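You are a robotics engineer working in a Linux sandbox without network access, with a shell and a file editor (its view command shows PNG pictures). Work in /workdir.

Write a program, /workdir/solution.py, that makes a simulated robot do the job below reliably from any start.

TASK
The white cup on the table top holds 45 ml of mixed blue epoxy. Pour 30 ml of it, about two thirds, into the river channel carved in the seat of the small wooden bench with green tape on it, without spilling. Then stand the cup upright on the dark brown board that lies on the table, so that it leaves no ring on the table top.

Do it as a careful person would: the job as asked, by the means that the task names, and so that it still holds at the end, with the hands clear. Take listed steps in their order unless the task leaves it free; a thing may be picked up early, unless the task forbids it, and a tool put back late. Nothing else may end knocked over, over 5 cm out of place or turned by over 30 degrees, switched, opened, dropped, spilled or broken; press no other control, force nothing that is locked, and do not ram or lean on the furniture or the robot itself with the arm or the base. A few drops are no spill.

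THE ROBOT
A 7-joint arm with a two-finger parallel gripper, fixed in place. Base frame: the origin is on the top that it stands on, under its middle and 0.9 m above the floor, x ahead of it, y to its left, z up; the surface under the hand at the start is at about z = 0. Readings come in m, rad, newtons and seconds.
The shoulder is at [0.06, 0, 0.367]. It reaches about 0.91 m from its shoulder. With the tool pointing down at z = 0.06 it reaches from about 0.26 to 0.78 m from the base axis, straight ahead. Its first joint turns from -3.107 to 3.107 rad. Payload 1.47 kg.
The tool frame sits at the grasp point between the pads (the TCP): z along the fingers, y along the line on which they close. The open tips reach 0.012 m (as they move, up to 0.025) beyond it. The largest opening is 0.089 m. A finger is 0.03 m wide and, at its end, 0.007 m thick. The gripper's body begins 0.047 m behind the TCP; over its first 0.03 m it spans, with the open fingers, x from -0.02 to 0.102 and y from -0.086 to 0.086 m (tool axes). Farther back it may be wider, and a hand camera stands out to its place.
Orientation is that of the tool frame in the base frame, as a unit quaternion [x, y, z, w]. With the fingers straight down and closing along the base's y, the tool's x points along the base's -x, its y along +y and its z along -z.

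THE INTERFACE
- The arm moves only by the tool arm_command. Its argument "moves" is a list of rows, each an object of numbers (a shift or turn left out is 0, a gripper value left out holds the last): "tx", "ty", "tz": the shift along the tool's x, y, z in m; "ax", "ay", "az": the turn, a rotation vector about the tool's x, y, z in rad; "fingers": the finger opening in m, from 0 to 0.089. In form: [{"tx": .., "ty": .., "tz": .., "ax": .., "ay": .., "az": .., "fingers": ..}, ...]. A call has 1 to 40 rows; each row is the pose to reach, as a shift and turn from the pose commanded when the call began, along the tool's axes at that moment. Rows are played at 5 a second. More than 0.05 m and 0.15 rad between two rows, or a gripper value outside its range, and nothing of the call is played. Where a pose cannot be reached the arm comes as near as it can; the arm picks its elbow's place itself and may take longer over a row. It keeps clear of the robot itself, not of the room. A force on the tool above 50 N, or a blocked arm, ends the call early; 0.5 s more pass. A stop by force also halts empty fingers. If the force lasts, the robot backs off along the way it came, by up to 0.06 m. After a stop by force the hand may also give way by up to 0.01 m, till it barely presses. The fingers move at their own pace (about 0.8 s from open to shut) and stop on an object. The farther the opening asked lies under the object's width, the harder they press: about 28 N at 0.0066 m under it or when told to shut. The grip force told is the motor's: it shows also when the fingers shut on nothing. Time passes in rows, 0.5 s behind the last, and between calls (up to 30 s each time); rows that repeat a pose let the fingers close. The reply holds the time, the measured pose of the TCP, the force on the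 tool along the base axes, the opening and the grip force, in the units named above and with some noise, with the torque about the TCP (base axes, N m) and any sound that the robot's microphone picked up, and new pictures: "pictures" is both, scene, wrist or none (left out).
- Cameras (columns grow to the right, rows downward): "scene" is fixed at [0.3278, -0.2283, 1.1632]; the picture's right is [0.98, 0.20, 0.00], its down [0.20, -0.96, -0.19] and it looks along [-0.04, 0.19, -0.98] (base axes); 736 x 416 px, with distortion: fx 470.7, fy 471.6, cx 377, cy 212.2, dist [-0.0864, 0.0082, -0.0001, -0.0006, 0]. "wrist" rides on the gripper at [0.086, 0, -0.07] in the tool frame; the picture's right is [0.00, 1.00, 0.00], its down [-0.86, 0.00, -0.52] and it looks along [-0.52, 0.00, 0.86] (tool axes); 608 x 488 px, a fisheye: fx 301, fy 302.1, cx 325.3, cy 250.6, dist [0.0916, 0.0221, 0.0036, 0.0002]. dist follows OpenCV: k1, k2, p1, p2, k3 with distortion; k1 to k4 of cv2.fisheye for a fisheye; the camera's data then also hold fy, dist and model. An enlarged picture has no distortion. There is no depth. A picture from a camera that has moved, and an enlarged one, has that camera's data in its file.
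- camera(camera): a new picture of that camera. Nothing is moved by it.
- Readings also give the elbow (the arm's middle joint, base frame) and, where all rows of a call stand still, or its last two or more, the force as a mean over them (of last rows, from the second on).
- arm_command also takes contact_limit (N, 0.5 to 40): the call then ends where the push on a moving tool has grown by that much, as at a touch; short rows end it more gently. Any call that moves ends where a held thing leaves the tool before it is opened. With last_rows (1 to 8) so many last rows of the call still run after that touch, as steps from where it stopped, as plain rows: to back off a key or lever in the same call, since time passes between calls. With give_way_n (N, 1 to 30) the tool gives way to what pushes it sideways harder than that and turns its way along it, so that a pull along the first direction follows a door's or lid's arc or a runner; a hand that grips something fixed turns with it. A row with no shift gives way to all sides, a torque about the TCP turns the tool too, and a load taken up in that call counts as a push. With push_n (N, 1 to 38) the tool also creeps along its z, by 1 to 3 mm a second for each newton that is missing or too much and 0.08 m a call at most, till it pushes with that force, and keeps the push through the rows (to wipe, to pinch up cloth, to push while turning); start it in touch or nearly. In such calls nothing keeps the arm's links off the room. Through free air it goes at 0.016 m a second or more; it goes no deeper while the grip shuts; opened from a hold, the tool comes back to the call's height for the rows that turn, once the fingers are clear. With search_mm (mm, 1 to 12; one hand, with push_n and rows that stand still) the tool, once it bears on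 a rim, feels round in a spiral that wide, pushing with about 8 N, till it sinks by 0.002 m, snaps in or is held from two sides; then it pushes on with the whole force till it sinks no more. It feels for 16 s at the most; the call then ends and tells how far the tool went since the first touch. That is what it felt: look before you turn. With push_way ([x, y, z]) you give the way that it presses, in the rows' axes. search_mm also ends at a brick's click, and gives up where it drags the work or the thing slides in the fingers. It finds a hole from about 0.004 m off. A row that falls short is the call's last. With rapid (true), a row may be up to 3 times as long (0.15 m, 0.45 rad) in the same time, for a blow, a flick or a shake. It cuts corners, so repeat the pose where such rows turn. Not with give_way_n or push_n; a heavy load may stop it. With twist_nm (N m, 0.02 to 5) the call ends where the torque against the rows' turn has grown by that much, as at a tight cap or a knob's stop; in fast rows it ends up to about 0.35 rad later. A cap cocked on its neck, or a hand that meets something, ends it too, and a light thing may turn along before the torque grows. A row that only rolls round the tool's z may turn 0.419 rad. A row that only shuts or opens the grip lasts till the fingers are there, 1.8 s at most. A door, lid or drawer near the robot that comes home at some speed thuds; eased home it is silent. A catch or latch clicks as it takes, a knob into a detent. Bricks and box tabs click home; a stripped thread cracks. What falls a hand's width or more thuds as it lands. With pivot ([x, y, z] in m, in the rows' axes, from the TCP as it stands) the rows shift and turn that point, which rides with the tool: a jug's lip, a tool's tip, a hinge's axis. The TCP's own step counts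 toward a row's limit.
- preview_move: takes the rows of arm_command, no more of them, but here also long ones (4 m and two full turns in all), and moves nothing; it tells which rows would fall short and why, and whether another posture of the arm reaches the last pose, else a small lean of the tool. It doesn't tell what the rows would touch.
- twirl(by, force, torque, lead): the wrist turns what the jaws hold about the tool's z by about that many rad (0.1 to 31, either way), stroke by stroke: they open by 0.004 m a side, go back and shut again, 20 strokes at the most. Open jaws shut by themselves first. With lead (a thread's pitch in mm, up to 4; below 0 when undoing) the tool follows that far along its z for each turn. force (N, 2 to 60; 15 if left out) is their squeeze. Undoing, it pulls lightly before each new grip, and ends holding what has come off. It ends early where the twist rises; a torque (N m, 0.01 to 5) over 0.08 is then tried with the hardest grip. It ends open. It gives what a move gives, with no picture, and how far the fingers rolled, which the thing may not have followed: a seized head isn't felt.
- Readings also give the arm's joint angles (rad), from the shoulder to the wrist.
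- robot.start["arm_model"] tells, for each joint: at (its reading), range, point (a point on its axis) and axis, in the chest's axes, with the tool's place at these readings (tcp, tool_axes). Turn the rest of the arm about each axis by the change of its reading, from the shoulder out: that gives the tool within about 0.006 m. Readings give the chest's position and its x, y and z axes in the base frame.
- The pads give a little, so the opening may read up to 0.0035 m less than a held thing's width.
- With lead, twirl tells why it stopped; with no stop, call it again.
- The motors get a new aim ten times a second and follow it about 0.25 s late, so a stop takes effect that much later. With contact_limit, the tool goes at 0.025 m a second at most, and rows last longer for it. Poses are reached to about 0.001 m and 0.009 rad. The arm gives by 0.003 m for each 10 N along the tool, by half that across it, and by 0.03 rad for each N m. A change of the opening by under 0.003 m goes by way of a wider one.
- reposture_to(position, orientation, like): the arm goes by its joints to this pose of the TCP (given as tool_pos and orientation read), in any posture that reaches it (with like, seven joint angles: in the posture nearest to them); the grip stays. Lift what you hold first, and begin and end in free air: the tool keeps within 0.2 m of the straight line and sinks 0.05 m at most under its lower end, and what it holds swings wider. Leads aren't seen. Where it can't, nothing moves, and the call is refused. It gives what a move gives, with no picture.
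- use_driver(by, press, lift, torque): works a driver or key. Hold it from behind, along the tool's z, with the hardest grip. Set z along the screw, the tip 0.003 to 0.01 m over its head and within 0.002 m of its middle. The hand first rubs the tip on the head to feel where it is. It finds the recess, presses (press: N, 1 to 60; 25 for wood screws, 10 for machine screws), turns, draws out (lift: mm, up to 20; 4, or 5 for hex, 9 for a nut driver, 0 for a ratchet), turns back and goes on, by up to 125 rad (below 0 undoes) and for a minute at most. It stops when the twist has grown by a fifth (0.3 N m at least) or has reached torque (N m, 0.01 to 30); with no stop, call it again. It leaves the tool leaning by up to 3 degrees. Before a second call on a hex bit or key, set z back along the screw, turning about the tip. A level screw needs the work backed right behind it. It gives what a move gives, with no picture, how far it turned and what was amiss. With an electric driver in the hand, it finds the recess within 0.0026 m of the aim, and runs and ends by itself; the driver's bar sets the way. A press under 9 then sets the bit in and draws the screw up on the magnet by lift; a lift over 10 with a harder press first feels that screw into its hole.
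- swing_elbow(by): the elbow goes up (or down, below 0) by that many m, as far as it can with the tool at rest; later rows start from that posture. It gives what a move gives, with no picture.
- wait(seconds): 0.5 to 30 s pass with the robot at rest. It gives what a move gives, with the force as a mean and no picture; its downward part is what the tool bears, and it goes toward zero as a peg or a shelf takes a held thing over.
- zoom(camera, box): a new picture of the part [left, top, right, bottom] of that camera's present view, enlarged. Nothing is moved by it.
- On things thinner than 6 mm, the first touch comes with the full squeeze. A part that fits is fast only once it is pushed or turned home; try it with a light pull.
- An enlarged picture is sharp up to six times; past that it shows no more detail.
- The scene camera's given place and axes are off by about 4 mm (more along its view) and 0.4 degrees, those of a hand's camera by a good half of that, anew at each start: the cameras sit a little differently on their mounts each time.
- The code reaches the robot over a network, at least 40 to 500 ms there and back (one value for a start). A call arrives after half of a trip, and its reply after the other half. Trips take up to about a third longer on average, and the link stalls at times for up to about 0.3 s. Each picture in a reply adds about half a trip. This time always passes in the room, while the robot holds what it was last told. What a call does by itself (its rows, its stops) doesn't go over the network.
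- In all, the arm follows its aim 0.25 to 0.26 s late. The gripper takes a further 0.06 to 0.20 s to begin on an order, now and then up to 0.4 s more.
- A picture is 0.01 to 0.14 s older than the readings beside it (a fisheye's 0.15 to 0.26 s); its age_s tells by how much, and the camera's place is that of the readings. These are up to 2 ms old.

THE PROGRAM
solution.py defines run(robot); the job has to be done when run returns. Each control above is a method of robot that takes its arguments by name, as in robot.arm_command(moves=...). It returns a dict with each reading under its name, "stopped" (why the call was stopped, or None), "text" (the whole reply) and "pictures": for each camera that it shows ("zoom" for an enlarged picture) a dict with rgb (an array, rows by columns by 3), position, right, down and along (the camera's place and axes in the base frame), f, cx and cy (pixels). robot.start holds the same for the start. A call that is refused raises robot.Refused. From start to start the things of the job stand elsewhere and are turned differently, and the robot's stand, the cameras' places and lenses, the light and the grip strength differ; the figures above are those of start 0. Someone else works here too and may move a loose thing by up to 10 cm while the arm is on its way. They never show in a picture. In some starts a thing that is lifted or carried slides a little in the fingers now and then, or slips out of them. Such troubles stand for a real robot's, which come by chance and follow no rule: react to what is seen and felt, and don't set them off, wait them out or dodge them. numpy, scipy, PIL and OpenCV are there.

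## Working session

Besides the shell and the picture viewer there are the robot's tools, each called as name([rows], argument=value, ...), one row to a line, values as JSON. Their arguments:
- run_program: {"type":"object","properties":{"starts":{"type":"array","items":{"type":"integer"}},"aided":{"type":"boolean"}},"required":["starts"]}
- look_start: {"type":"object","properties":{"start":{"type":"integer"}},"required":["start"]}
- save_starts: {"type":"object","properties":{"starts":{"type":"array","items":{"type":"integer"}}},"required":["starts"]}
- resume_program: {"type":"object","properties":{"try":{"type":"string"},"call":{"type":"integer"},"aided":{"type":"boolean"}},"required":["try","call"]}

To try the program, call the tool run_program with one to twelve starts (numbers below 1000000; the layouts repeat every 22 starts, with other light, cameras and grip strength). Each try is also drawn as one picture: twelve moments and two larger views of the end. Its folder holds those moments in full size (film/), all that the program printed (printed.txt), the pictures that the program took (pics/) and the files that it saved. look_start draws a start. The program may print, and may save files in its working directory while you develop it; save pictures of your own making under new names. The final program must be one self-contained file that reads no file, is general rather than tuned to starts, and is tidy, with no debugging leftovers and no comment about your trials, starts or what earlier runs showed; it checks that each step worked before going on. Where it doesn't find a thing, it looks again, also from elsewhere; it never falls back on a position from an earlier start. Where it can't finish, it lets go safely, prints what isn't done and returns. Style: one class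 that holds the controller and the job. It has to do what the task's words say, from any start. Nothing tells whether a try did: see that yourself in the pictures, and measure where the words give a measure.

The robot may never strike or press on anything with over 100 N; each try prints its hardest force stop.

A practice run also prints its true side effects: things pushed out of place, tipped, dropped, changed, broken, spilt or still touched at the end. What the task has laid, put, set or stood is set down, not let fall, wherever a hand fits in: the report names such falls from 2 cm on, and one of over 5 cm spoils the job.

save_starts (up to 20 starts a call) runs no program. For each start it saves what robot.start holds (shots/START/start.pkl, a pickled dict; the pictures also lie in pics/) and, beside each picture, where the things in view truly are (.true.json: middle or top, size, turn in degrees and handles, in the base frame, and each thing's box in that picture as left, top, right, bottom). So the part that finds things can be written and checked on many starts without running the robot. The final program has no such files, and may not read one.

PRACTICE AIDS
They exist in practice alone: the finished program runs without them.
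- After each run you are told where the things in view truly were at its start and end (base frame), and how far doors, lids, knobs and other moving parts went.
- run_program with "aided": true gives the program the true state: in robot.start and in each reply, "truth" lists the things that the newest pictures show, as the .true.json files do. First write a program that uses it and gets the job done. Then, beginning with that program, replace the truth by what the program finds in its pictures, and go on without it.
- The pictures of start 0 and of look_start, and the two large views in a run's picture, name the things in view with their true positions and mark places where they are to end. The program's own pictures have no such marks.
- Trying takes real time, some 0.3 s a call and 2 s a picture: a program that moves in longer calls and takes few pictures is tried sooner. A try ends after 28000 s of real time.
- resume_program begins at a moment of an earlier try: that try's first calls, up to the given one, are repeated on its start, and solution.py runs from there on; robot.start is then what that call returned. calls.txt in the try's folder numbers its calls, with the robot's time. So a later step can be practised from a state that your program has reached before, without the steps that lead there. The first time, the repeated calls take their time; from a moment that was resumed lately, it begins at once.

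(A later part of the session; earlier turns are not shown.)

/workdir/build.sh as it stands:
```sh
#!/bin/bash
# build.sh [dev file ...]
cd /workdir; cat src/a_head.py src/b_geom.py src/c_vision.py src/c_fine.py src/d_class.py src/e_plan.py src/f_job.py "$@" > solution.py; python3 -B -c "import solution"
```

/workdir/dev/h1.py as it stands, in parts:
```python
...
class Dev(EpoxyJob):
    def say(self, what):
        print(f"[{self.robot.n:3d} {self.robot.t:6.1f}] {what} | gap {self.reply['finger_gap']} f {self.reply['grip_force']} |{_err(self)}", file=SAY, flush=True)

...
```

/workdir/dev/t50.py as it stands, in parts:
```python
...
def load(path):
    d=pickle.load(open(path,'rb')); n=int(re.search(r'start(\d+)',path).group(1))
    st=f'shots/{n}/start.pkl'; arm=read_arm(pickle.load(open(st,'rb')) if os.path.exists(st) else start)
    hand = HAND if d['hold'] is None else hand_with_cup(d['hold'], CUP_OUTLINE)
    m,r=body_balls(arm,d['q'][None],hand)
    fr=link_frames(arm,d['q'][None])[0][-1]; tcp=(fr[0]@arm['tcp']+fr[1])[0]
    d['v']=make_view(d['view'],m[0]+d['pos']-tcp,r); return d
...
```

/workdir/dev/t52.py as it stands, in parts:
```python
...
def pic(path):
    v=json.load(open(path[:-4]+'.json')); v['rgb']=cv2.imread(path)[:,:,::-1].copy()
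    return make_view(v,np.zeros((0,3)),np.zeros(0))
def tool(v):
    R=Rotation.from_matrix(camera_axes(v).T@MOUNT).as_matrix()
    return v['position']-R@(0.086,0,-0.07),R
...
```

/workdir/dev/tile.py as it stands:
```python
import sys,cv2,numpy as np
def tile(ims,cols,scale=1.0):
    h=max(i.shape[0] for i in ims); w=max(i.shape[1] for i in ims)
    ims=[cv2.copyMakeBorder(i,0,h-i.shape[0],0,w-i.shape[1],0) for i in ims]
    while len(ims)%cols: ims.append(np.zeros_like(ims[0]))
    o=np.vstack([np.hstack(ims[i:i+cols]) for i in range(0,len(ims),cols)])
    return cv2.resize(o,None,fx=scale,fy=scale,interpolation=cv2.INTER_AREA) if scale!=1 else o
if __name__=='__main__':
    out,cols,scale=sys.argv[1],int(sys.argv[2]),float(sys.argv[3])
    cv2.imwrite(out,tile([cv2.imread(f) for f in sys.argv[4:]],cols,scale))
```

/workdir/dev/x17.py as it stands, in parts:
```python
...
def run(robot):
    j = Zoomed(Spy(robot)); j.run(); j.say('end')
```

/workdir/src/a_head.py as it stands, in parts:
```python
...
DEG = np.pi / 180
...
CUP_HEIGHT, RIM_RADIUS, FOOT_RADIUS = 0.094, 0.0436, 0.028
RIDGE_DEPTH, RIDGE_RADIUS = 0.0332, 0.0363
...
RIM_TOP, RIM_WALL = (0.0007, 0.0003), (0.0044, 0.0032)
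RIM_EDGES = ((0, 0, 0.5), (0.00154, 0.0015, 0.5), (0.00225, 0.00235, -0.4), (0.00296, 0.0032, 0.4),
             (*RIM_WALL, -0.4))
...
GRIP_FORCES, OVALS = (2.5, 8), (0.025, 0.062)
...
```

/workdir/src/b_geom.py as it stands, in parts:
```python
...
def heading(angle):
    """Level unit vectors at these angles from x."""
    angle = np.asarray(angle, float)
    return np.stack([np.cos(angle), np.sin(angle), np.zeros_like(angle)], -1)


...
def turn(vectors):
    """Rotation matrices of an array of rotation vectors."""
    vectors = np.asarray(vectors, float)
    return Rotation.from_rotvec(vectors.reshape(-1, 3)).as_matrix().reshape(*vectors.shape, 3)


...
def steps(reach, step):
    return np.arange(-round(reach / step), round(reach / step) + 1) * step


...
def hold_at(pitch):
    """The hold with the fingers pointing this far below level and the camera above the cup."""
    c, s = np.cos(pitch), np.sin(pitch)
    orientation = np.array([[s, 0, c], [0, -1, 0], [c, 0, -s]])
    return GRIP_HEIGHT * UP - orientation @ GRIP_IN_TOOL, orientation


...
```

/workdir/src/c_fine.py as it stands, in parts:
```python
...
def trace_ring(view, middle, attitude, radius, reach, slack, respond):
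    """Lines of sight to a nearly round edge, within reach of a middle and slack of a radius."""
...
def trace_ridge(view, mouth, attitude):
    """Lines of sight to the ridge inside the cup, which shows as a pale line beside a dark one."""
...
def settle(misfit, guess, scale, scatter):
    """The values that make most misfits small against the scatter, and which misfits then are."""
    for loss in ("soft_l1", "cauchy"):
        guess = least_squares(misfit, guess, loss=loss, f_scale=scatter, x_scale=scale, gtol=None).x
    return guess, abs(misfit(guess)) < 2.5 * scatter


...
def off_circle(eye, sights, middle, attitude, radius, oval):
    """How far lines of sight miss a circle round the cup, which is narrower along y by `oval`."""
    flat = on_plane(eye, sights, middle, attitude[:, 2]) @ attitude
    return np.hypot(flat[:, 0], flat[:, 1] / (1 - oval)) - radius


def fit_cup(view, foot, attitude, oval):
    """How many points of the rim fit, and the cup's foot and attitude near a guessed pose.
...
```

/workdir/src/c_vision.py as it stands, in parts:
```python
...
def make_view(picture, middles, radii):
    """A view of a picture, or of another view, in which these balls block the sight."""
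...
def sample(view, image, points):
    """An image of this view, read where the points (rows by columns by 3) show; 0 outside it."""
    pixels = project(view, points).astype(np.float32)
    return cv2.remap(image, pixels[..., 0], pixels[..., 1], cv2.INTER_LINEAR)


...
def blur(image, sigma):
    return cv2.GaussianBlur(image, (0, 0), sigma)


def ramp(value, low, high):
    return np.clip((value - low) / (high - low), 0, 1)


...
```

View /workdir/out/a.png

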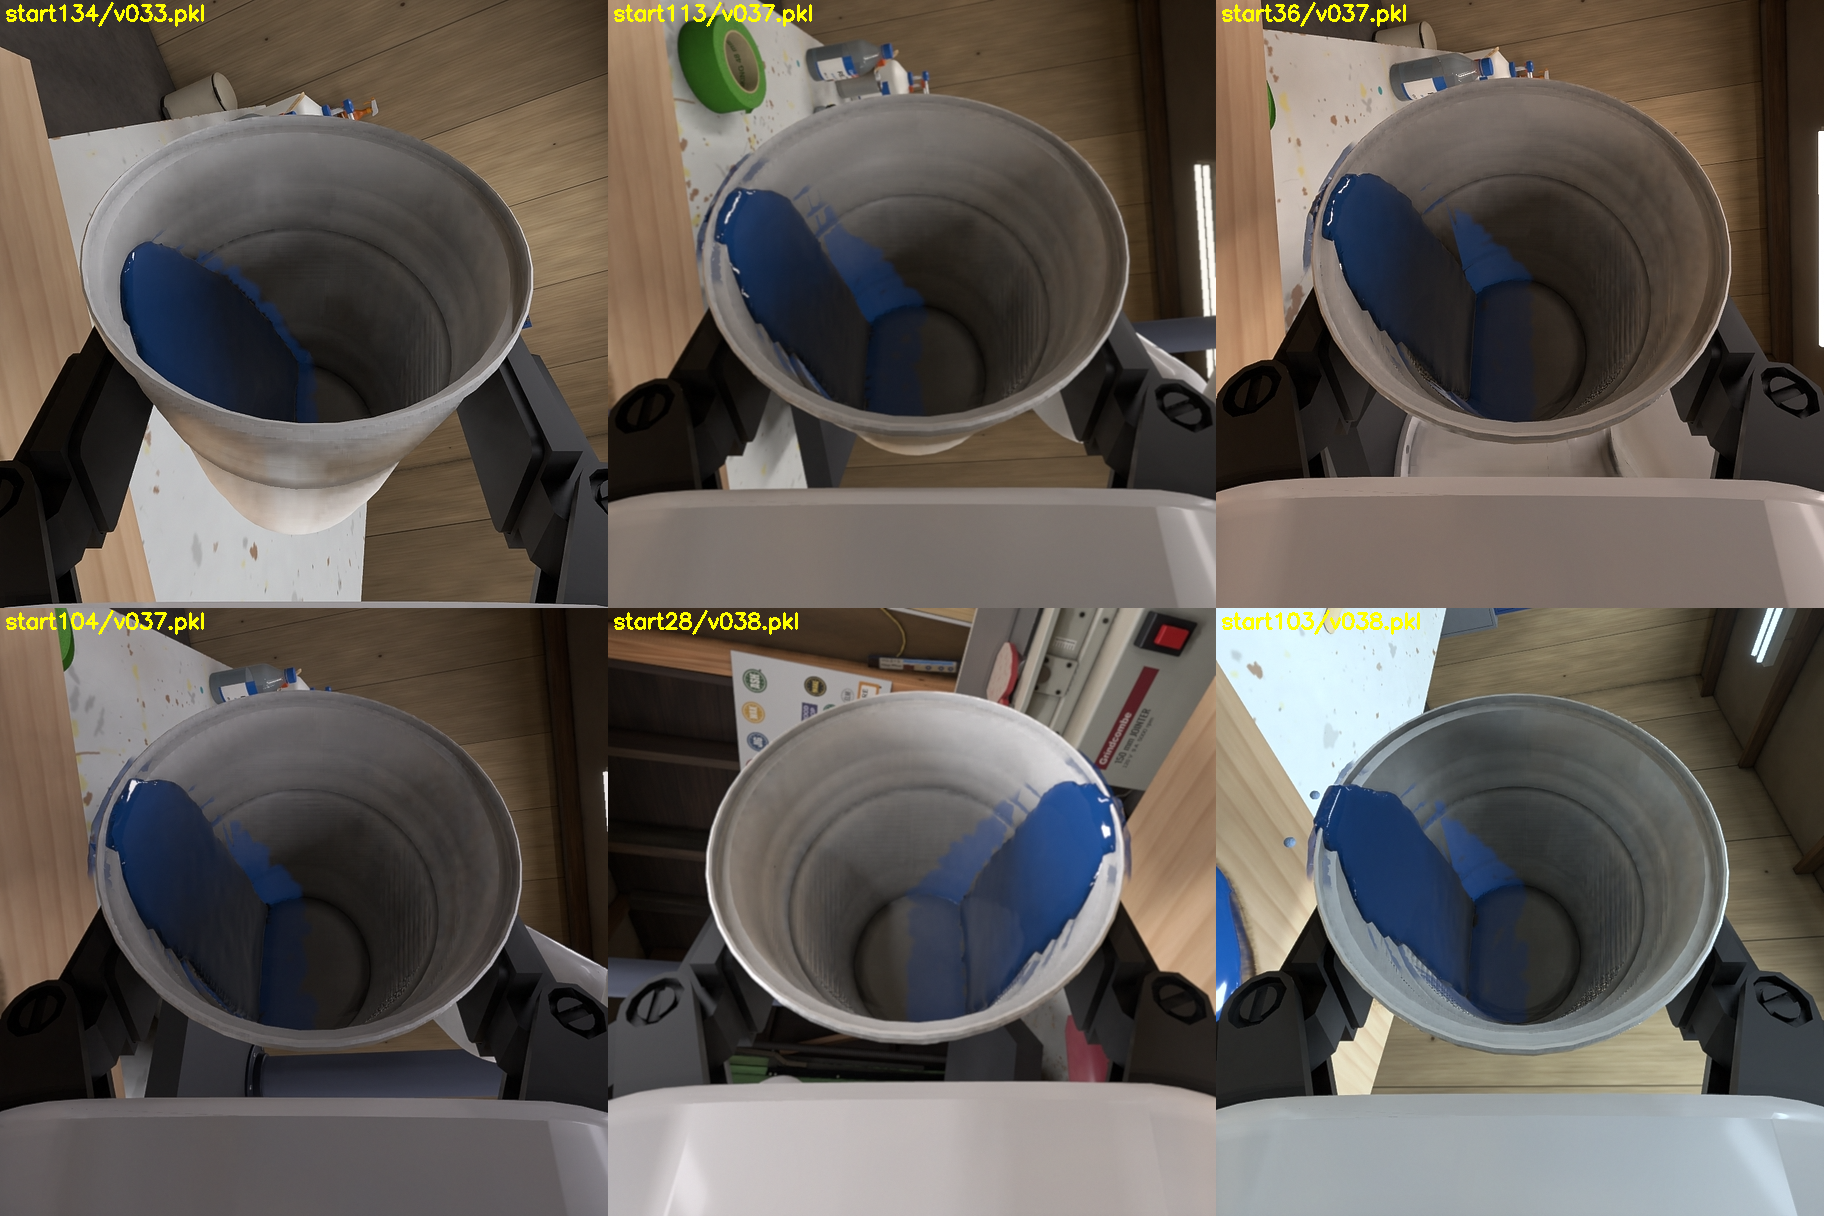

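```bash
cd /workdir && ./build.sh && cat > dev/t61.py <<'E'
# builds sequences of held-cup views
import sys; sys.path.insert(0,'dev')
from t52 import *
import pickle
from multiprocessing import Pool
def one(run):
    out=[]
    if os.path.exists(run+'/say.txt'):
        for p in sorted(glob.glob(run+'/v*.pkl')):
            d=pickle.load(open(p,'rb'))
            if d['hold'] is None and out: break
            if d['hold'] is None or d['camera']!='wrist' or d['box'] is not None: continue
            t=d['truth']['mixing cup']
            out.append(dict(name=run[5:]+':'+p[-7:-4],view=d['view'],pos=d['pos'],R=d['R'],oval=np.interp(d['force'],GRIP_FORCES,OVALS) if out else 0,centre=np.array(t['centre']),tilt=t['tilt']))
    else:
        for p in sorted(glob.glob(f'{run}/pics/*_wrist.png')):
            n=int(os.path.basename(p)[:3])
            if n<13: continue
            v=pic(p); pos,R=tool(v)
            if out and pos[2]<0.2 and max(abs(o['R'][2,1]) for o in out)>0.8 and out[-1]['pos'][2]<pos[2]-0.03: break
            out.append(dict(name=f'{run[5:]}:{n}',view={k:x for k,x in v.items() if k not in('log','clear')},pos=pos,R=R,oval=0.028 if out else 0,centre=None,tilt=None))
    pickle.dump(out,open(f'/tmp/seq/{run[5:]}.pkl','wb')); return run[5:],len(out),sum(abs(o['R'][2,1])>0.5 for o in out)
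os.makedirs('/tmp/seq',exist_ok=True)
runs=[r for k in sys.argv[1:] for r in sorted(glob.glob(f'runs/{k}_start*')) if 'start100' not in r]
with Pool(2) as p: print([(a,b,int(c)) for a,b,c in p.map(one,runs,1)])
E
python3 dev/t61.py 033 034 035 037 045 046 047 048 049
```

```text
[('033_start1', 15, 4), ('033_start17', 15, 4), ('033_start2', 15, 4), ('033_start22', 15, 4), ('033_start3', 15, 4), ('033_start31', 15, 4), ('033_start37', 17, 4), ('033_start4', 15, 4), ('033_start5', 15, 4), ('033_start7', 15, 4), ('034_start11', 15, 4), ('034_start13', 15, 4), ('034_start18', 15, 4), ('034_start19', 15, 4), ('034_start21', 15, 4), ('034_start28', 16, 4), ('034_start30', 15, 4), ('034_start32', 15, 4), ('034_start36', 21, 8), ('034_start37', 16, 4), ('034_start38', 15, 4), ('034_start39', 15, 4), ('035_start101', 0, 0), ('035_start102', 0, 0), ('035_start103', 0, 0), ('035_start104', 0, 0), ('035_start105', 0, 0), ('035_start106', 0, 0), ('035_start107', 0, 0), ('035_start108', 0, 0), ('035_start109', 0, 0), ('035_start110', 0, 0), ('035_start111', 0, 0), ('037_start103', 15, 4), ('037_start104', 16, 4), ('045_start14', 17, 4), ('045_start2', 17, 4), ('045_start5', 17, 4), ('045_start9', 20, 4), ('046_start12', 22, 4), ('046_start13', 28, 5), ('046_start19', 22, 4), ('046_start2', 18, 4), ('046_start5', 23, 5), ('046_start7', 21, 5), ('047_start112', 15, 4), ('047_start113', 15, 4), ('047_start114', 22, 8), ('047_start115', 15, 4), ('047_start116', 15, 4), ('047_start117', 15, 4), ('047_start118', 18, 4), ('047_start119', 16, 4), ('047_start120', 15, 4), ('047_start121', 15, 4), ('047_start122', 18, 4), ('047_start123', 15, 4), ('048_start124', 15, 4), ('048_start125', 15, 4), ('048_start126', 15, 4), ('048_start127', 15, 4), ('048_start128', 15, 4), ('048_start129', 15, 4),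 ('048_start130', 15, 4), ('048_start131', 15, 4), ('048_start132', 15, 4), ('048_start133', 15, 4), ('048_start134', 22, 8), ('048_start135', 21, 5), ('049_start103', 15, 4), ('049_start104', 16, 4), ('049_start113', 15, 4), ('049_start116', 21, 8), ('049_start134', 24, 4), ('049_start28', 16, 4), ('049_start3', 15, 4), ('049_start36', 15, 4), ('049_start38', 15, 4)]
```

```bash
cd /workdir && sed -i "s|if os.path.exists(run+'/say.txt'):|if glob.glob(run+'/v*.pkl'):|" dev/t61.py && ls runs/035_start101 runs/035_start101/pics | head -20; python3 dev/t61.py 035; cat > dev/t62.py <<'E'
# unrolled profiles round the floor's edge and the rim, for tilted views
import sys; sys.path.insert(0,'dev')
from t52 import *
import pickle
from tile import tile
ims=[]
for run in sys.argv[1:]:
    hold=None
    for o in pickle.load(open(f'/tmp/seq/{run}.pkl','rb')):
        R,pos=o['R'],o['pos']; v=make_view(o['view'],np.zeros((0,3)),np.zeros(0))
        if hold is None: hold=hold_at(np.arcsin(-R[2,2]))
        att=R@hold[1].T; foot=pos-att@hold[0]
        if att[2,2]>0.9 and 'seen' in locals() and seen==run: continue
        c,f,a=fit_cup(v,foot,att,o['oval']); seen=run
        if c>90: foot,att=f,a; hold=(pos-foot)@att,att.T@R
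        if att[2,2]<0.25:
            ways=heading(np.arange(240)*1.5*DEG-np.pi)@att.T
            pts=foot+0.002*att[:,2]+ways[:,None]*(0.027+steps(0.008,0.0001))[:,None]
            im=sample(v,v['log'],pts); im=np.clip((im-np.median(im))*120+110,0,255).astype(np.uint8)[:,:,::-1].copy()
            im[::8,80]=(0,255,0)
            pts=foot+CUP_HEIGHT*att[:,2]+(heading(np.arange(240)*1.5*DEG-np.pi)*(1,1-o['oval'],1)@att.T)[:,None]*(RIM_RADIUS+steps(0.008,0.0001))[:,None]
            im2=sample(v,v['log'],pts); im2=np.clip((im2-np.median(im2))*120+130,0,255).astype(np.uint8)[:,:,::-1].copy()
            im2[::8,80]=(0,255,0)
            im=cv2.resize(np.hstack([im,im2]),None,fx=1.4,fy=2)
            cv2.putText(im,f"{o['name']} {c}",(5,20),0,0.6,(0,255,255),2); ims.append(im); break
cv2.imwrite('out/a.png',tile(ims,4))
E
python3 dev/t62.py 048_start133 048_start134 048_start124 048_start125 049_start113 049_start36 049_start104 049_start28 049_start103 049_start116 049_start134 047_start116
```

```text
runs/035_start101:
calls.txt
film.png
printed.txt
solution.py
[('035_start101', 0, 0), ('035_start102', 0, 0), ('035_start103', 0, 0), ('035_start104', 0, 0), ('035_start105', 0, 0), ('035_start106', 0, 0), ('035_start107', 0, 0), ('035_start108', 0, 0), ('035_start109', 0, 0), ('035_start110', 0, 0), ('035_start111', 0, 0)]ls: cannot access 'runs/035_start101/pics': No such file or directory
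```

View /workdir/out/a.png

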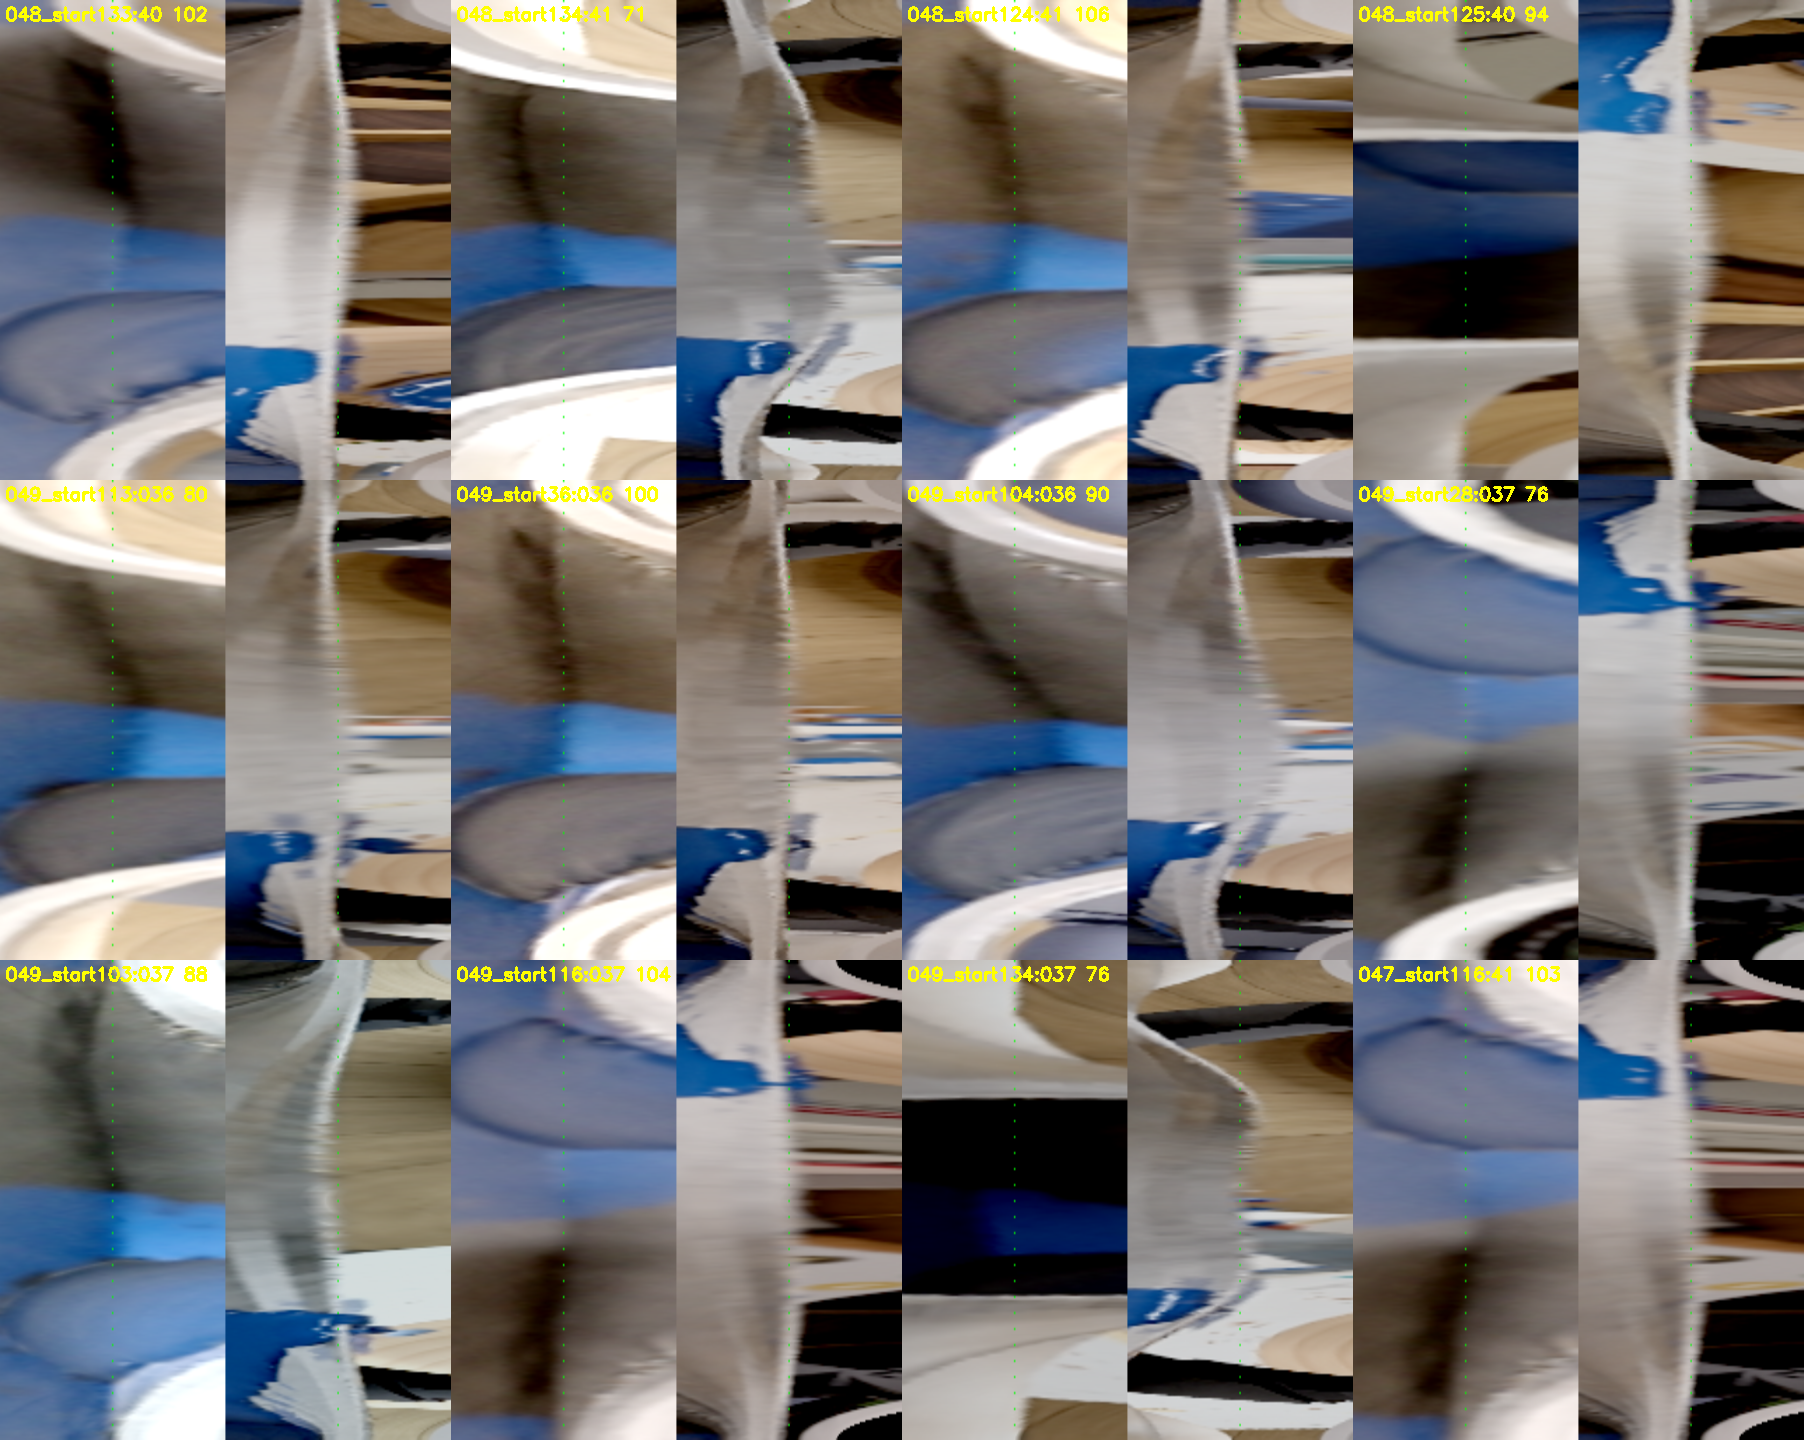

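```bash
cd /workdir && rm /tmp/seq/035*; cat > dev/t63.py <<'E'
# sequential tracking with variants of the gauge
import sys,time; sys.path.insert(0,'dev')
from t52 import *
import pickle
from multiprocessing import Pool
cv2.setNumThreads(1)
P={}
def trace_rim(view, middle, attitude, reach, slack):
    log = blur(view["log"], 0.8)
    def respond(across):
        profiles = sample(view, log, across)
        slopes = ndimage.gaussian_filter1d(profiles, 1.5, 1, order=1)
        slope, hue = abs(slopes).mean(-1), np.ptp(slopes, axis=-1)
        edges, (rows, columns) = slope / (slope + 0.01), np.indices(slope.shape)
        outward, sights = across[:, 1] - across[:, 0], across - view["position"]
        step = np.linalg.norm(outward[0])
        slant = (sights * outward[:, None] / step).sum(-1) / -(sights @ attitude[:, 2])
        def inside(values, inset, depth):
            shifted = np.rint(columns - (inset + depth * slant) / step).astype(int)
            return values[rows, shifted.clip(0, columns.max())]
        darker = inside(profiles, *RIM_WALL)[..., 2] - inside(profiles, *RIM_TOP).min(-1)
        r=(sum(weight * inside(edges, inset, depth) for inset, depth, weight in RIM_EDGES) - 0.5 * ramp(darker, 0.5, 1.1))
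        if 'hue' in P:
            h=hue/(hue+P.get('hs',0.015))
            r=r+sum(w*inside(h,i,d) for w,(i,d,_) in zip(P['hue'],RIM_EDGES))
        return r
    return trace_ring(view, middle, attitude, RIM_RADIUS, reach, slack, respond)

def fit_cup(view, foot, attitude, oval, first=0):
    def misfit(x):
        turned = attitude @ turn(np.r_[x[3:5], 0])
        inner = mouth + x[:3] - RIDGE_DEPTH * turned[:, 2]
        o=oval+x[5]
        return np.r_[off_circle(eye, rim, mouth + x[:3], turned, RIM_RADIUS, o),
                     P.get('rw',0.5) * off_circle(eye, ridge, inner, turned, RIDGE_RADIUS, o*P.get('ro',1)), np.full(30,x[5]*P.get('prior',10))]
    eye, mouth, ridge = view["position"], foot + CUP_HEIGHT * attitude[:, 2], np.zeros((0, 3))
    for reach, slack, with_ridge in P.get('stages',((0.012, 0.007, False), (0.003, 0.003, False),(0.002, 0.003, True)))[first:]:
        rim = trace_rim(view, mouth, attitude, reach, slack)
        if len(rim) < 40:
            return 0, foot, attitude, 0, 0, 0
        if with_ridge:
            ridge = trace_ridge(view, mouth, attitude)
        x, close = settle(misfit, np.zeros(6), (0.001, 0.001, 0.001, 0.003, 0.003, 0.003), 0.00025)
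        if abs(x[3:]).max() > 0.35:
            return 0, foot, attitude, 0, 0, 0
        mouth, attitude = mouth + x[:3], attitude @ turn(np.r_[x[3:5], 0])
    a,b=close[:len(rim)].sum(),(abs(misfit(np.r_[0,0,0,0,0,x[5]])[len(rim):-30])<0.0006*P.get('rw',0.5)).sum()
    return a+P.get('ridge',0)*b, mouth - CUP_HEIGHT * attitude[:, 2], attitude, a, b, oval+x[5]

def track_cup(view, foot, attitude, oval):
    best = (65, None, None,0,0,0)
    for slide in ((0, 0, 0), (0.01, 0, -0.003), (0.018, 0, -0.009), (-0.008, 0, 0), (0, 0, -0.015), (0, 0, -0.03)):
        r=fit_cup(view, foot + attitude @ slide, attitude, oval)
        if r[3]>65: best = max(best, r, key=score_of)
        if best[3] > 100:
            break
    return best

def one(a):
    f,p=a; P.clear(); P.update(p); out=[]; hold=None
    seq=pickle.load(open(f,'rb')); til=np.array([abs(o['R'][2,1])>0.5 for o in seq])
    use=til|np.roll(til,1)|np.roll(til,-1)|bool(P.get('all'))
    for o,u in zip(seq,use):
        R,pos=o['R'],o['pos']
        if hold is None: hold=hold_at(np.arcsin(-R[2,2]))
        if not u: continue
        v=make_view(o['view'],np.zeros((0,3)),np.zeros(0))
        att=R@hold[1].T; foot=pos-att@hold[0]; t=time.process_time()
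        r=globals()[P.get('track','track_cup')](v,foot,att,o['oval']); t=time.process_time()-t
        if r[1] is not None: foot,att=r[1:3]; hold=(pos-foot)@att,att.T@R
        e=np.full(3,np.nan) if o['centre'] is None else (foot+0.047*att[:,2]-o['centre'])@att
        tl=np.degrees(np.arccos(min(att[2,2],1)))
        out.append(dict(name=o['name'],rim=int(r[3]),ridge=int(r[4]),e=e*1000,dt=tl-o['tilt'] if o['tilt'] is not None else np.nan,tl=tl,roll=np.degrees(hold[1][2,1]),pitch=np.degrees(np.arcsin(-hold[1][2,2])),hold=hold,foot=foot,att=att,t=t,oval=r[5]))
    return out
def summary(p,Rs):
    R=sum(Rs,[]); T=[r for r in R if r['tl']>30]; U=[r for r in R if r['tl']<=30]
    g=lambda L,k: np.array([r[k] for r in L],float)
    e=np.linalg.norm(g(T,'e'),axis=1); dt=g(T,'dt')
    J=np.array([b['roll']-a['roll'] for L in Rs for a,b in zip(L,L[1:]) if a['tl']>55 and b['tl']>55])
    print(p,f"\n  tilted {len(T)} rim {g(T,'rim').mean():.1f} <=65 {(g(T,'rim')<=65).sum()} <85 {(g(T,'rim')<85).sum()} <=100 {(g(T,'rim')<=100).sum()} ridge {g(T,'ridge').mean():.1f} <25 {(g(T,'ridge')<25).sum()} pos {np.nanmedian(e):.2f} >4 {(e>4).sum()} tilt {np.nanmean(dt):.2f} sd {np.nanstd(dt):.3f} >1 {(abs(dt)>1).sum()} jump rms {np.sqrt((J**2).mean()):.3f} med {np.median(abs(J)):.3f} >0.8 {(abs(J)>0.8).sum()} time {g(T,'t').mean():.2f}"
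      f"\n  upright {len(U)} rim {g(U,'rim').mean():.1f} min {g(U,'rim').min()} ridge {g(U,'ridge').mean():.1f} <25 {(g(U,'ridge')<25).sum()} pos {np.nanmedian(np.linalg.norm(g(U,'e'),axis=1)):.2f} tilt rms {np.sqrt(np.nanmean(g(U,'dt')**2)):.2f}")
    print('   ',[(r['name'],r['rim'],r['ridge'],round(float(r['dt']),1),round(float(r['roll']),1)) for r in T if abs(r['dt'])>0.95 or r['rim']<=82 or r['ridge']<20][:24],flush=True)
def main():
  files=sorted(glob.glob('/tmp/seq/*.pkl'))
  with Pool(2) as pool:
    for k,p in enumerate(eval(sys.argv[1])):
        Rs=pool.map(one,[(f,p) for f in files],1); summary(p,Rs)
        pickle.dump(Rs,open(f'/tmp/Q{k}.pkl','wb'))
if __name__=='__main__': main()
E
export OMP_NUM_THREADS=1 OPENBLAS_NUM_THREADS=1; time python3 dev/t63.py "[{},dict(ridge=1),dict(ridge=1,hue=(0.5,-0.3,-0.1,-0.3,0))]"
```

```text
{} 
  tilted 288 rim 104.7 <=65 0 <85 25 <=100 88 ridge 35.4 <25 96 pos 1.42 >4 3 tilt -0.12 sd 0.469 >1 4 jump rms 0.608 med 0.194 >0.8 16 time 1.40
  upright 150 rim 114.4 min 0.0 ridge 58.7 <25 7 pos 1.30 tilt rms 0.51
    [('033_start1:031', 109, 6, -0.4, 0.2), ('033_start1:034', 108, 0, -0.2, -0.1), ('033_start2:023', 75, 41, -0.9, 0.5), ('033_start31:031', 114, 0, -0.1, 0.0), ('033_start31:034', 109, 5, 0.0, 0.1), ('033_start37:034', 96, 0, -1.5, -1.3), ('033_start4:033', 116, 1, -0.2, -0.4), ('033_start5:027', 119, 18, 0.1, -0.0), ('033_start5:031', 113, 0, 0.5, 0.1), ('033_start5:034', 114, 2, -0.1, 0.2), ('034_start11:026', 111, 14, -0.4, -0.2), ('034_start11:030', 114, 0, -0.1, -0.1), ('034_start11:033', 110, 0, 0.1, 0.2), ('034_start18:026', 109, 0, -0.1, -0.0), ('034_start18:030', 113, 5, -0.8, -0.5), ('034_start19:031', 106, 0, -0.2, 0.3), ('034_start19:034', 111, 0, -0.5, 0.3), ('034_start21:026', 113, 19, 0.0, -0.1),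 ('034_start21:030', 108, 0, -0.0, 0.2), ('034_start21:033', 108, 2, 0.5, 0.3), ('034_start28:031', 80, 27, -0.7, -0.5), ('034_start30:026', 113, 14, -0.4, -0.5), ('034_start36:023', 106, 2, 0.3, 0.7), ('034_start36:026', 95, 4, -0.6, 1.2)]
{'ridge': 1} 
  tilted 288 rim 104.7 <=65 0 <85 25 <=100 90 ridge 37.9 <25 82 pos 1.42 >4 0 tilt -0.11 sd 0.433 >1 3 jump rms 0.575 med 0.185 >0.8 14 time 1.36
  upright 150 rim 117.4 min 108.0 ridge 60.1 <25 3 pos 1.30 tilt rms 0.51
    [('033_start1:031', 109, 6, -0.4, 0.2), ('033_start1:034', 108, 0, -0.2, -0.1), ('033_start2:023', 75, 41, -0.9, 0.5), ('033_start31:031', 114, 0, -0.1, 0.0), ('033_start31:034', 109, 5, 0.0, 0.1), ('033_start37:034', 92, 17, -0.0, 0.2), ('033_start4:033', 116, 1, -0.2, -0.4), ('033_start5:027', 119, 18, 0.1, -0.0), ('033_start5:031', 113, 0, 0.5, 0.1), ('033_start5:034', 114, 2, -0.1, 0.2), ('034_start11:026', 111, 14, -0.4, -0.2), ('034_start11:030', 114, 0, -0.1, -0.1), ('034_start11:033', 110, 0, 0.1, 0.2), ('034_start18:026', 109, 0, -0.1, -0.0), ('034_start18:030', 113, 5, -0.8, -0.5), ('034_start19:031', 106, 0, -0.2, 0.3), ('034_start19:034', 111, 0, -0.5, 0.3), ('034_start21:026', 113, 19, 0.0, -0.1), ('034_start21:030', 108, 0, -0.0, 0.2), ('034_start21:033', 108, 2, 0.5, 0.3), ('034_start28:031', 80, 27, -0.7, -0.5), ('034_start30:026', 113, 14, -0.4, -0.5), ('034_start36:023', 106, 2, 0.3, 0.7), ('034_start36:026', 81, 29, -0.9, 1.4)]
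Still running in the background as job /tmp/bash_jobs.1000/12f5570e257c (pid 5729).
```

```bash
tail -5 /tmp/bash_jobs.1000/12f5570e257c/stdout | cut -c1-1500; cd /workdir; export OMP_NUM_THREADS=1 OPENBLAS_NUM_THREADS=1; python3 - <<'E'
import sys; sys.path.insert(0,'dev')
import t63,cProfile,pstats
cProfile.run("t63.one(('/tmp/seq/048_start134.pkl',dict(ridge=1,hue=(0.5,-0.3,-0.1,-0.3,0))))",'/tmp/prof')
pstats.Stats('/tmp/prof').sort_stats('cumtime').print_stats(22)
E
```

```text
    [('033_start1:031', 109, 6, -0.4, 0.2), ('033_start1:034', 108, 0, -0.2, -0.1), ('033_start2:023', 75, 41, -0.9, 0.5), ('033_start31:031', 114, 0, -0.1, 0.0), ('033_start31:034', 109, 5, 0.0, 0.1), ('033_start37:034', 92, 17, -0.0, 0.2), ('033_start4:033', 116, 1, -0.2, -0.4), ('033_start5:027', 119, 18, 0.1, -0.0), ('033_start5:031', 113, 0, 0.5, 0.1), ('033_start5:034', 114, 2, -0.1, 0.2), ('034_start11:026', 111, 14, -0.4, -0.2), ('034_start11:030', 114, 0, -0.1, -0.1), ('034_start11:033', 110, 0, 0.1, 0.2), ('034_start18:026', 109, 0, -0.1, -0.0), ('034_start18:030', 113, 5, -0.8, -0.5), ('034_start19:031', 106, 0, -0.2, 0.3), ('034_start19:034', 111, 0, -0.5, 0.3), ('034_start21:026', 113, 19, 0.0, -0.1), ('034_start21:030', 108, 0, -0.0, 0.2), ('034_start21:033', 108, 2, 0.5, 0.3), ('034_start28:031', 80, 27, -0.7, -0.5), ('034_start30:026', 113, 14, -0.4, -0.5), ('034_start36:023', 106, 2, 0.3, 0.7), ('034_start36:026', 81, 29, -0.9, 1.4)]
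{'ridge': 1, 'hue': (0.5, -0.3, -0.1, -0.3, 0)} 
  tilted 288 rim 109.0 <=65 0 <85 5 <=100 41 ridge 36.6 <25 88 pos 1.43 >4 0 tilt -0.14 sd 0.378 >1 2 jump rms 0.577 med 0.155 >0.8 9 time 0.77
  upright 150 rim 117.6 min 101.0 ridge 59.8 <25 4 pos 1.27 tilt rms 0.58
    [('033_start1:031', 115, 3, -0.7, 0.5), ('033_start1:034', 111, 0, -0.4, 0.1), ('033_start2:023', 75, 39, -0.9, 0.5), ('033_start3:033', 104, 0, 0.2, -0.2), ('033_start31:031', 114, 0, -0.2, -0.0), ('033_start31:034', 116, 5, 0.0, 0.1), ('033_start37:034', 100, 17, -0.8, -0.6), ('033_start4:033', 116, 0, -0.2, -0.4), ('033_start5:027', 118, 15, -0.0, -0.1), ('033_start5:031', 116, 0, 0.4, 0.0), ('033_start5:034', 115, 1, -0.1, 0.2), ('034_start11:026', 113, 14, -0.3, -0.0), ('034_start11:030', 118, 0, 0.0, 0.1), ('034_start18:026', 107, 13, 0.1, 0.3), ('034_start19:023', 112, 4, -0.2, 0.4), ('034_start19:027', 117, 19, -0.4, 0.5), ('034_start19:034', 115, 2, -0.4, 0.2), ('034_start21:026', 116, 18, -0.2, -0.2), ('034_start21:030', 112, 0, -0.0, 0.2), ('034_start21:033', 106, 0, -0.1, -0.3), ('034_start30:026', 114, 15, -0.5, -0.6), ('034_start30:030', 105, 0, -0.2, -0.4), ('034_start36:023', 112, 0, -0.2, 1.2), ('034_start36:026', 107, 1, -0.6, 1.1)]
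Tue Dec 22 15:28:40 2026    /tmp/prof

         901122 function calls (900217 primitive calls) in 9.859 seconds

   Ordered by: cumulative time
   List reduced from 287 to 22 due to restriction <22>

   ncalls  tottime  percall  cumtime  percall filename:lineno(function)
        1    0.000    0.000    9.859    9.859 {built-in method builtins.exec}
        1    0.001    0.001    9.859    9.859 <string>:1(<module>)
        1    0.002    0.002    9.858    9.858 /workdir/dev/t63.py:59(one)
       12    0.000    0.000    9.697    0.808 /workdir/dev/t63.py:50(track_cup)
       21    0.003    0.000    9.696    0.462 /workdir/dev/t63.py:29(fit_cup)
       84    0.193    0.002    8.293    0.099 /workdir/solution.py:698(trace_ring)
       63    0.014    0.000    7.973    0.127 /workdir/dev/t63.py:8(trace_rim)
      168    3.210    0.019    4.758    0.028 /workdir/solution.py:593(best_mix)
      126    0.192    0.002    3.033    0.024 /workdir/dev/t63.py:10(respond)
    11353    1.374    0.000    1.374    0.000 {method 'reduce' of 'numpy.ufunc' objects}
       63    0.001    0.000    1.125    0.018 /workdir/solution.py:772(settle)
     1512    0.840    0.001    1.006    0.001 /workdir/dev/t63.py:18(inside)
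    20160    0.769    0.000    0.769    0.000 {method 'take' of 'numpy.ndarray' objects}
      168    0.002    0.000    0.732    0.004 /workdir/solution.py:433(sample)
      252    0.020    0.000    0.709    0.003 {built-in method builtins.sum}
```

```bash
cd /workdir; cp /tmp/Q2.pkl /tmp/lab.pkl; cat > dev/t64.py <<'E'
import sys; sys.path.insert(0,'dev')
from t52 import *
import pickle
from scipy.optimize import minimize
lab={r['name']:r for L in pickle.load(open('/tmp/lab.pkl','rb')) for r in L}
RINGS=[(i,d) for i,d,_ in RIM_EDGES]+[(-0.0015,0),(0.0058,0.005)]
names=[f'{k}{j}' for k in ('L','H','S','G') for j in range(len(RINGS))]+['dark']
X=[];W=[]
rng=np.random.default_rng(0)
for f in sorted(glob.glob('/tmp/seq/*.pkl')):
    for o in pickle.load(open(f,'rb')):
        r=lab.get(o['name'])
        if r is None or r['rim']<88 or (r['rim']>110 and rng.random()<0.6): continue
        view=make_view(o['view'],np.zeros((0,3)),np.zeros(0)); attitude=r['att']; log=blur(view['log'],0.8)
        ways=heading(np.arange(60)*6*DEG+rng.random())*(1,1-o['oval'],1)@attitude.T
        across=r['foot']+CUP_HEIGHT*attitude[:,2]+ways[:,None]*(RIM_RADIUS+steps(0.022,0.0001))[:,None]
        profiles = sample(view, log, across)
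        slopes = ndimage.gaussian_filter1d(profiles, 1.5, 1, order=1)
        slope, hue = abs(slopes).mean(-1), np.ptp(slopes, axis=-1)
        rows, columns = np.indices(slope.shape)
        outward, sights = across[:, 1] - across[:, 0], across - view["position"]
        step = np.linalg.norm(outward[0])
        slant = (sights * outward[:, None] / step).sum(-1) / -(sights @ attitude[:, 2])
        def inside(values, inset, depth):
            shifted = np.rint(columns - (inset + depth * slant) / step).astype(int)
            return values[rows, shifted.clip(0, columns.max())]
        darker = inside(profiles, *RIM_WALL)[..., 2] - inside(profiles, *RIM_TOP).min(-1)
        F=[inside(e,i,d) for e in (slope/(slope+0.01),hue/(hue+0.015),slope/(slope+0.05),hue/(hue+0.005)) for i,d in RINGS]+[ramp(darker,0.5,1.1)]
        X.append(np.stack(F,-1)[:,140:301:2].astype(np.float32))
X=np.concatenate(X); print(X.shape)
win=abs(np.arange(81)-40)<=2
def fit(sel):
    idx=[names.index(s) for s in sel]; A=np.ascontiguousarray(X[...,idx])
    def f(w):
        z=A@w.astype(np.float32); z-=z.max(1,keepdims=True); p=np.exp(z); p/=p.sum(1,keepdims=True)
        s=p[:,win].sum(1); k=s/(s+0.003)
        q=p*win/(s[:,None]+1e-20)
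        g=(((p-q)*k[:,None]).reshape(-1)@A.reshape(-1,len(idx)))/len(A)
        return -np.log(s+0.003).mean(dtype=float),g.astype(float)
    r=minimize(f,np.zeros(len(idx)),jac=True,method='L-BFGS-B')
    z=A@r.x; print(f'{r.fun:.3f} hit {win[z.argmax(1)].mean():.3f}',{s:round(float(w),1) for s,w in zip(sel,r.x)},'true pct',np.round(np.percentile(z[:,win].max(1),[5,10,25,50,90]),1),'other',np.round(np.percentile(z[:,60:65].max(1),[50,75,90,95]),1),flush=True)
L=[f'L{j}' for j in range(5)]
fit(L+['dark']); fit(L+['dark']+[f'H{j}' for j in range(5)]); fit(L+[f'H{j}' for j in range(5)]); fit(L+['dark']+[f'G{j}' for j in range(5)])
fit(L+['dark']+[f'{k}{j}' for k in 'HS' for j in range(5)]); fit(L+[f'{k}{j}' for k in 'HS' for j in range(5)]); fit(names)
E
time python3 dev/t64.py
```

```text
(15660, 81, 29)
0.775 hit 0.702 {'L0': 11.0, 'L1': 3.0, 'L2': -6.4, 'L3': 6.4, 'L4': -2.4, 'dark': -596351.5} true pct [ 6.7  8.1 10.1 11.9 14.7] other [1.4 5.  8.2 9.6]
0.660 hit 0.764 {'L0': 8.7, 'L1': 5.3, 'L2': -4.8, 'L3': 6.7, 'L4': -3.2, 'dark': -112630.7, 'H0': 3.8, 'H1': -3.0, 'H2': -6.9, 'H3': -1.0, 'H4': -0.3} true pct [ 6.3  7.7  9.9 12.1 15.4] other [0.4 4.2 7.2 8.8]
0.824 hit 0.720 {'L0': 9.5, 'L1': 4.3, 'L2': -4.6, 'L3': 6.7, 'L4': -3.0, 'H0': 2.7, 'H1': -4.6, 'H2': -14.3, 'H3': -1.1, 'H4': 0.7} true pct [ 5.4  6.9  9.2 11.5 14.6] other [3.2 5.9 8.3 9.5]
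0.640 hit 0.769 {'L0': 8.5, 'L1': 5.5, 'L2': -4.5, 'L3': 6.7, 'L4': -2.6, 'dark': -120182.6, 'G0': 3.4, 'G1': -1.9, 'G2': -5.3, 'G3': -0.6, 'G4': -1.3} true pct [ 6.4  7.7  9.9 12.  15.3] other [0.1 4.  6.9 8.4]
0.648 hit 0.766 {'L0': 5.8, 'L1': 7.1, 'L2': -7.1, 'L3': 6.3, 'L4': -5.2, 'dark': -86706.8, 'H0': 3.7, 'H1': -2.7, 'H2': -5.9, 'H3': -1.0, 'H4': -0.7, 'S0': 3.5, 'S1': -3.4, 'S2': 4.9, 'S3': 0.9, 'S4': 3.6} true pct [ 5.5  6.8  9.1 11.4 14.8] other [0.2 3.7 6.5 8. ]
0.810 hit 0.725 {'L0': 6.8, 'L1': 7.4, 'L2': -5.1, 'L3': 7.8, 'L4': -4.2, 'H0': 2.6, 'H1': -4.7, 'H2': -13.9, 'H3': -0.7, 'H4': 0.4, 'S0': 2.9, 'S1': -5.0, 'S2': 1.7, 'S3': -1.6, 'S4': 2.3} true pct [ 5.1  6.6  9.  11.3 14.6] other [3.4 5.9 8.2 9.4]
0.595 hit 0.781 {'L0': 6.1, 'L1': 8.2, 'L2': -4.7, 'L3': 5.5, 'L4': -3.8, 'L5': 0.1, 'L6': 2.6, 'H0': 1.5, 'H1': -0.3, 'H2': 13.3, 'H3': -4.0, 'H4': 8.0, 'H5': -0.8, 'H6': 5.5, 'S0': 2.5, 'S1': -4.5, 'S2': 0.1, 'S3': 2.5, 'S4': 1.3, 'S5': -0.4, 'S6': -5.0, 'G0': 2.3, 'G1': -1.3, 'G2': -13.5, 'G3': 2.3, 'G4': -7.3, 'G5': 1.1, 'G6': -4.5, 'dark': -67785.7} true pct [ 5.6  6.8  8.9 11.1 14.7] other [-0.7  3.   5.8  7.3]
real	0m49.910s
user	1m24.810s
sys	0m2.042s
```

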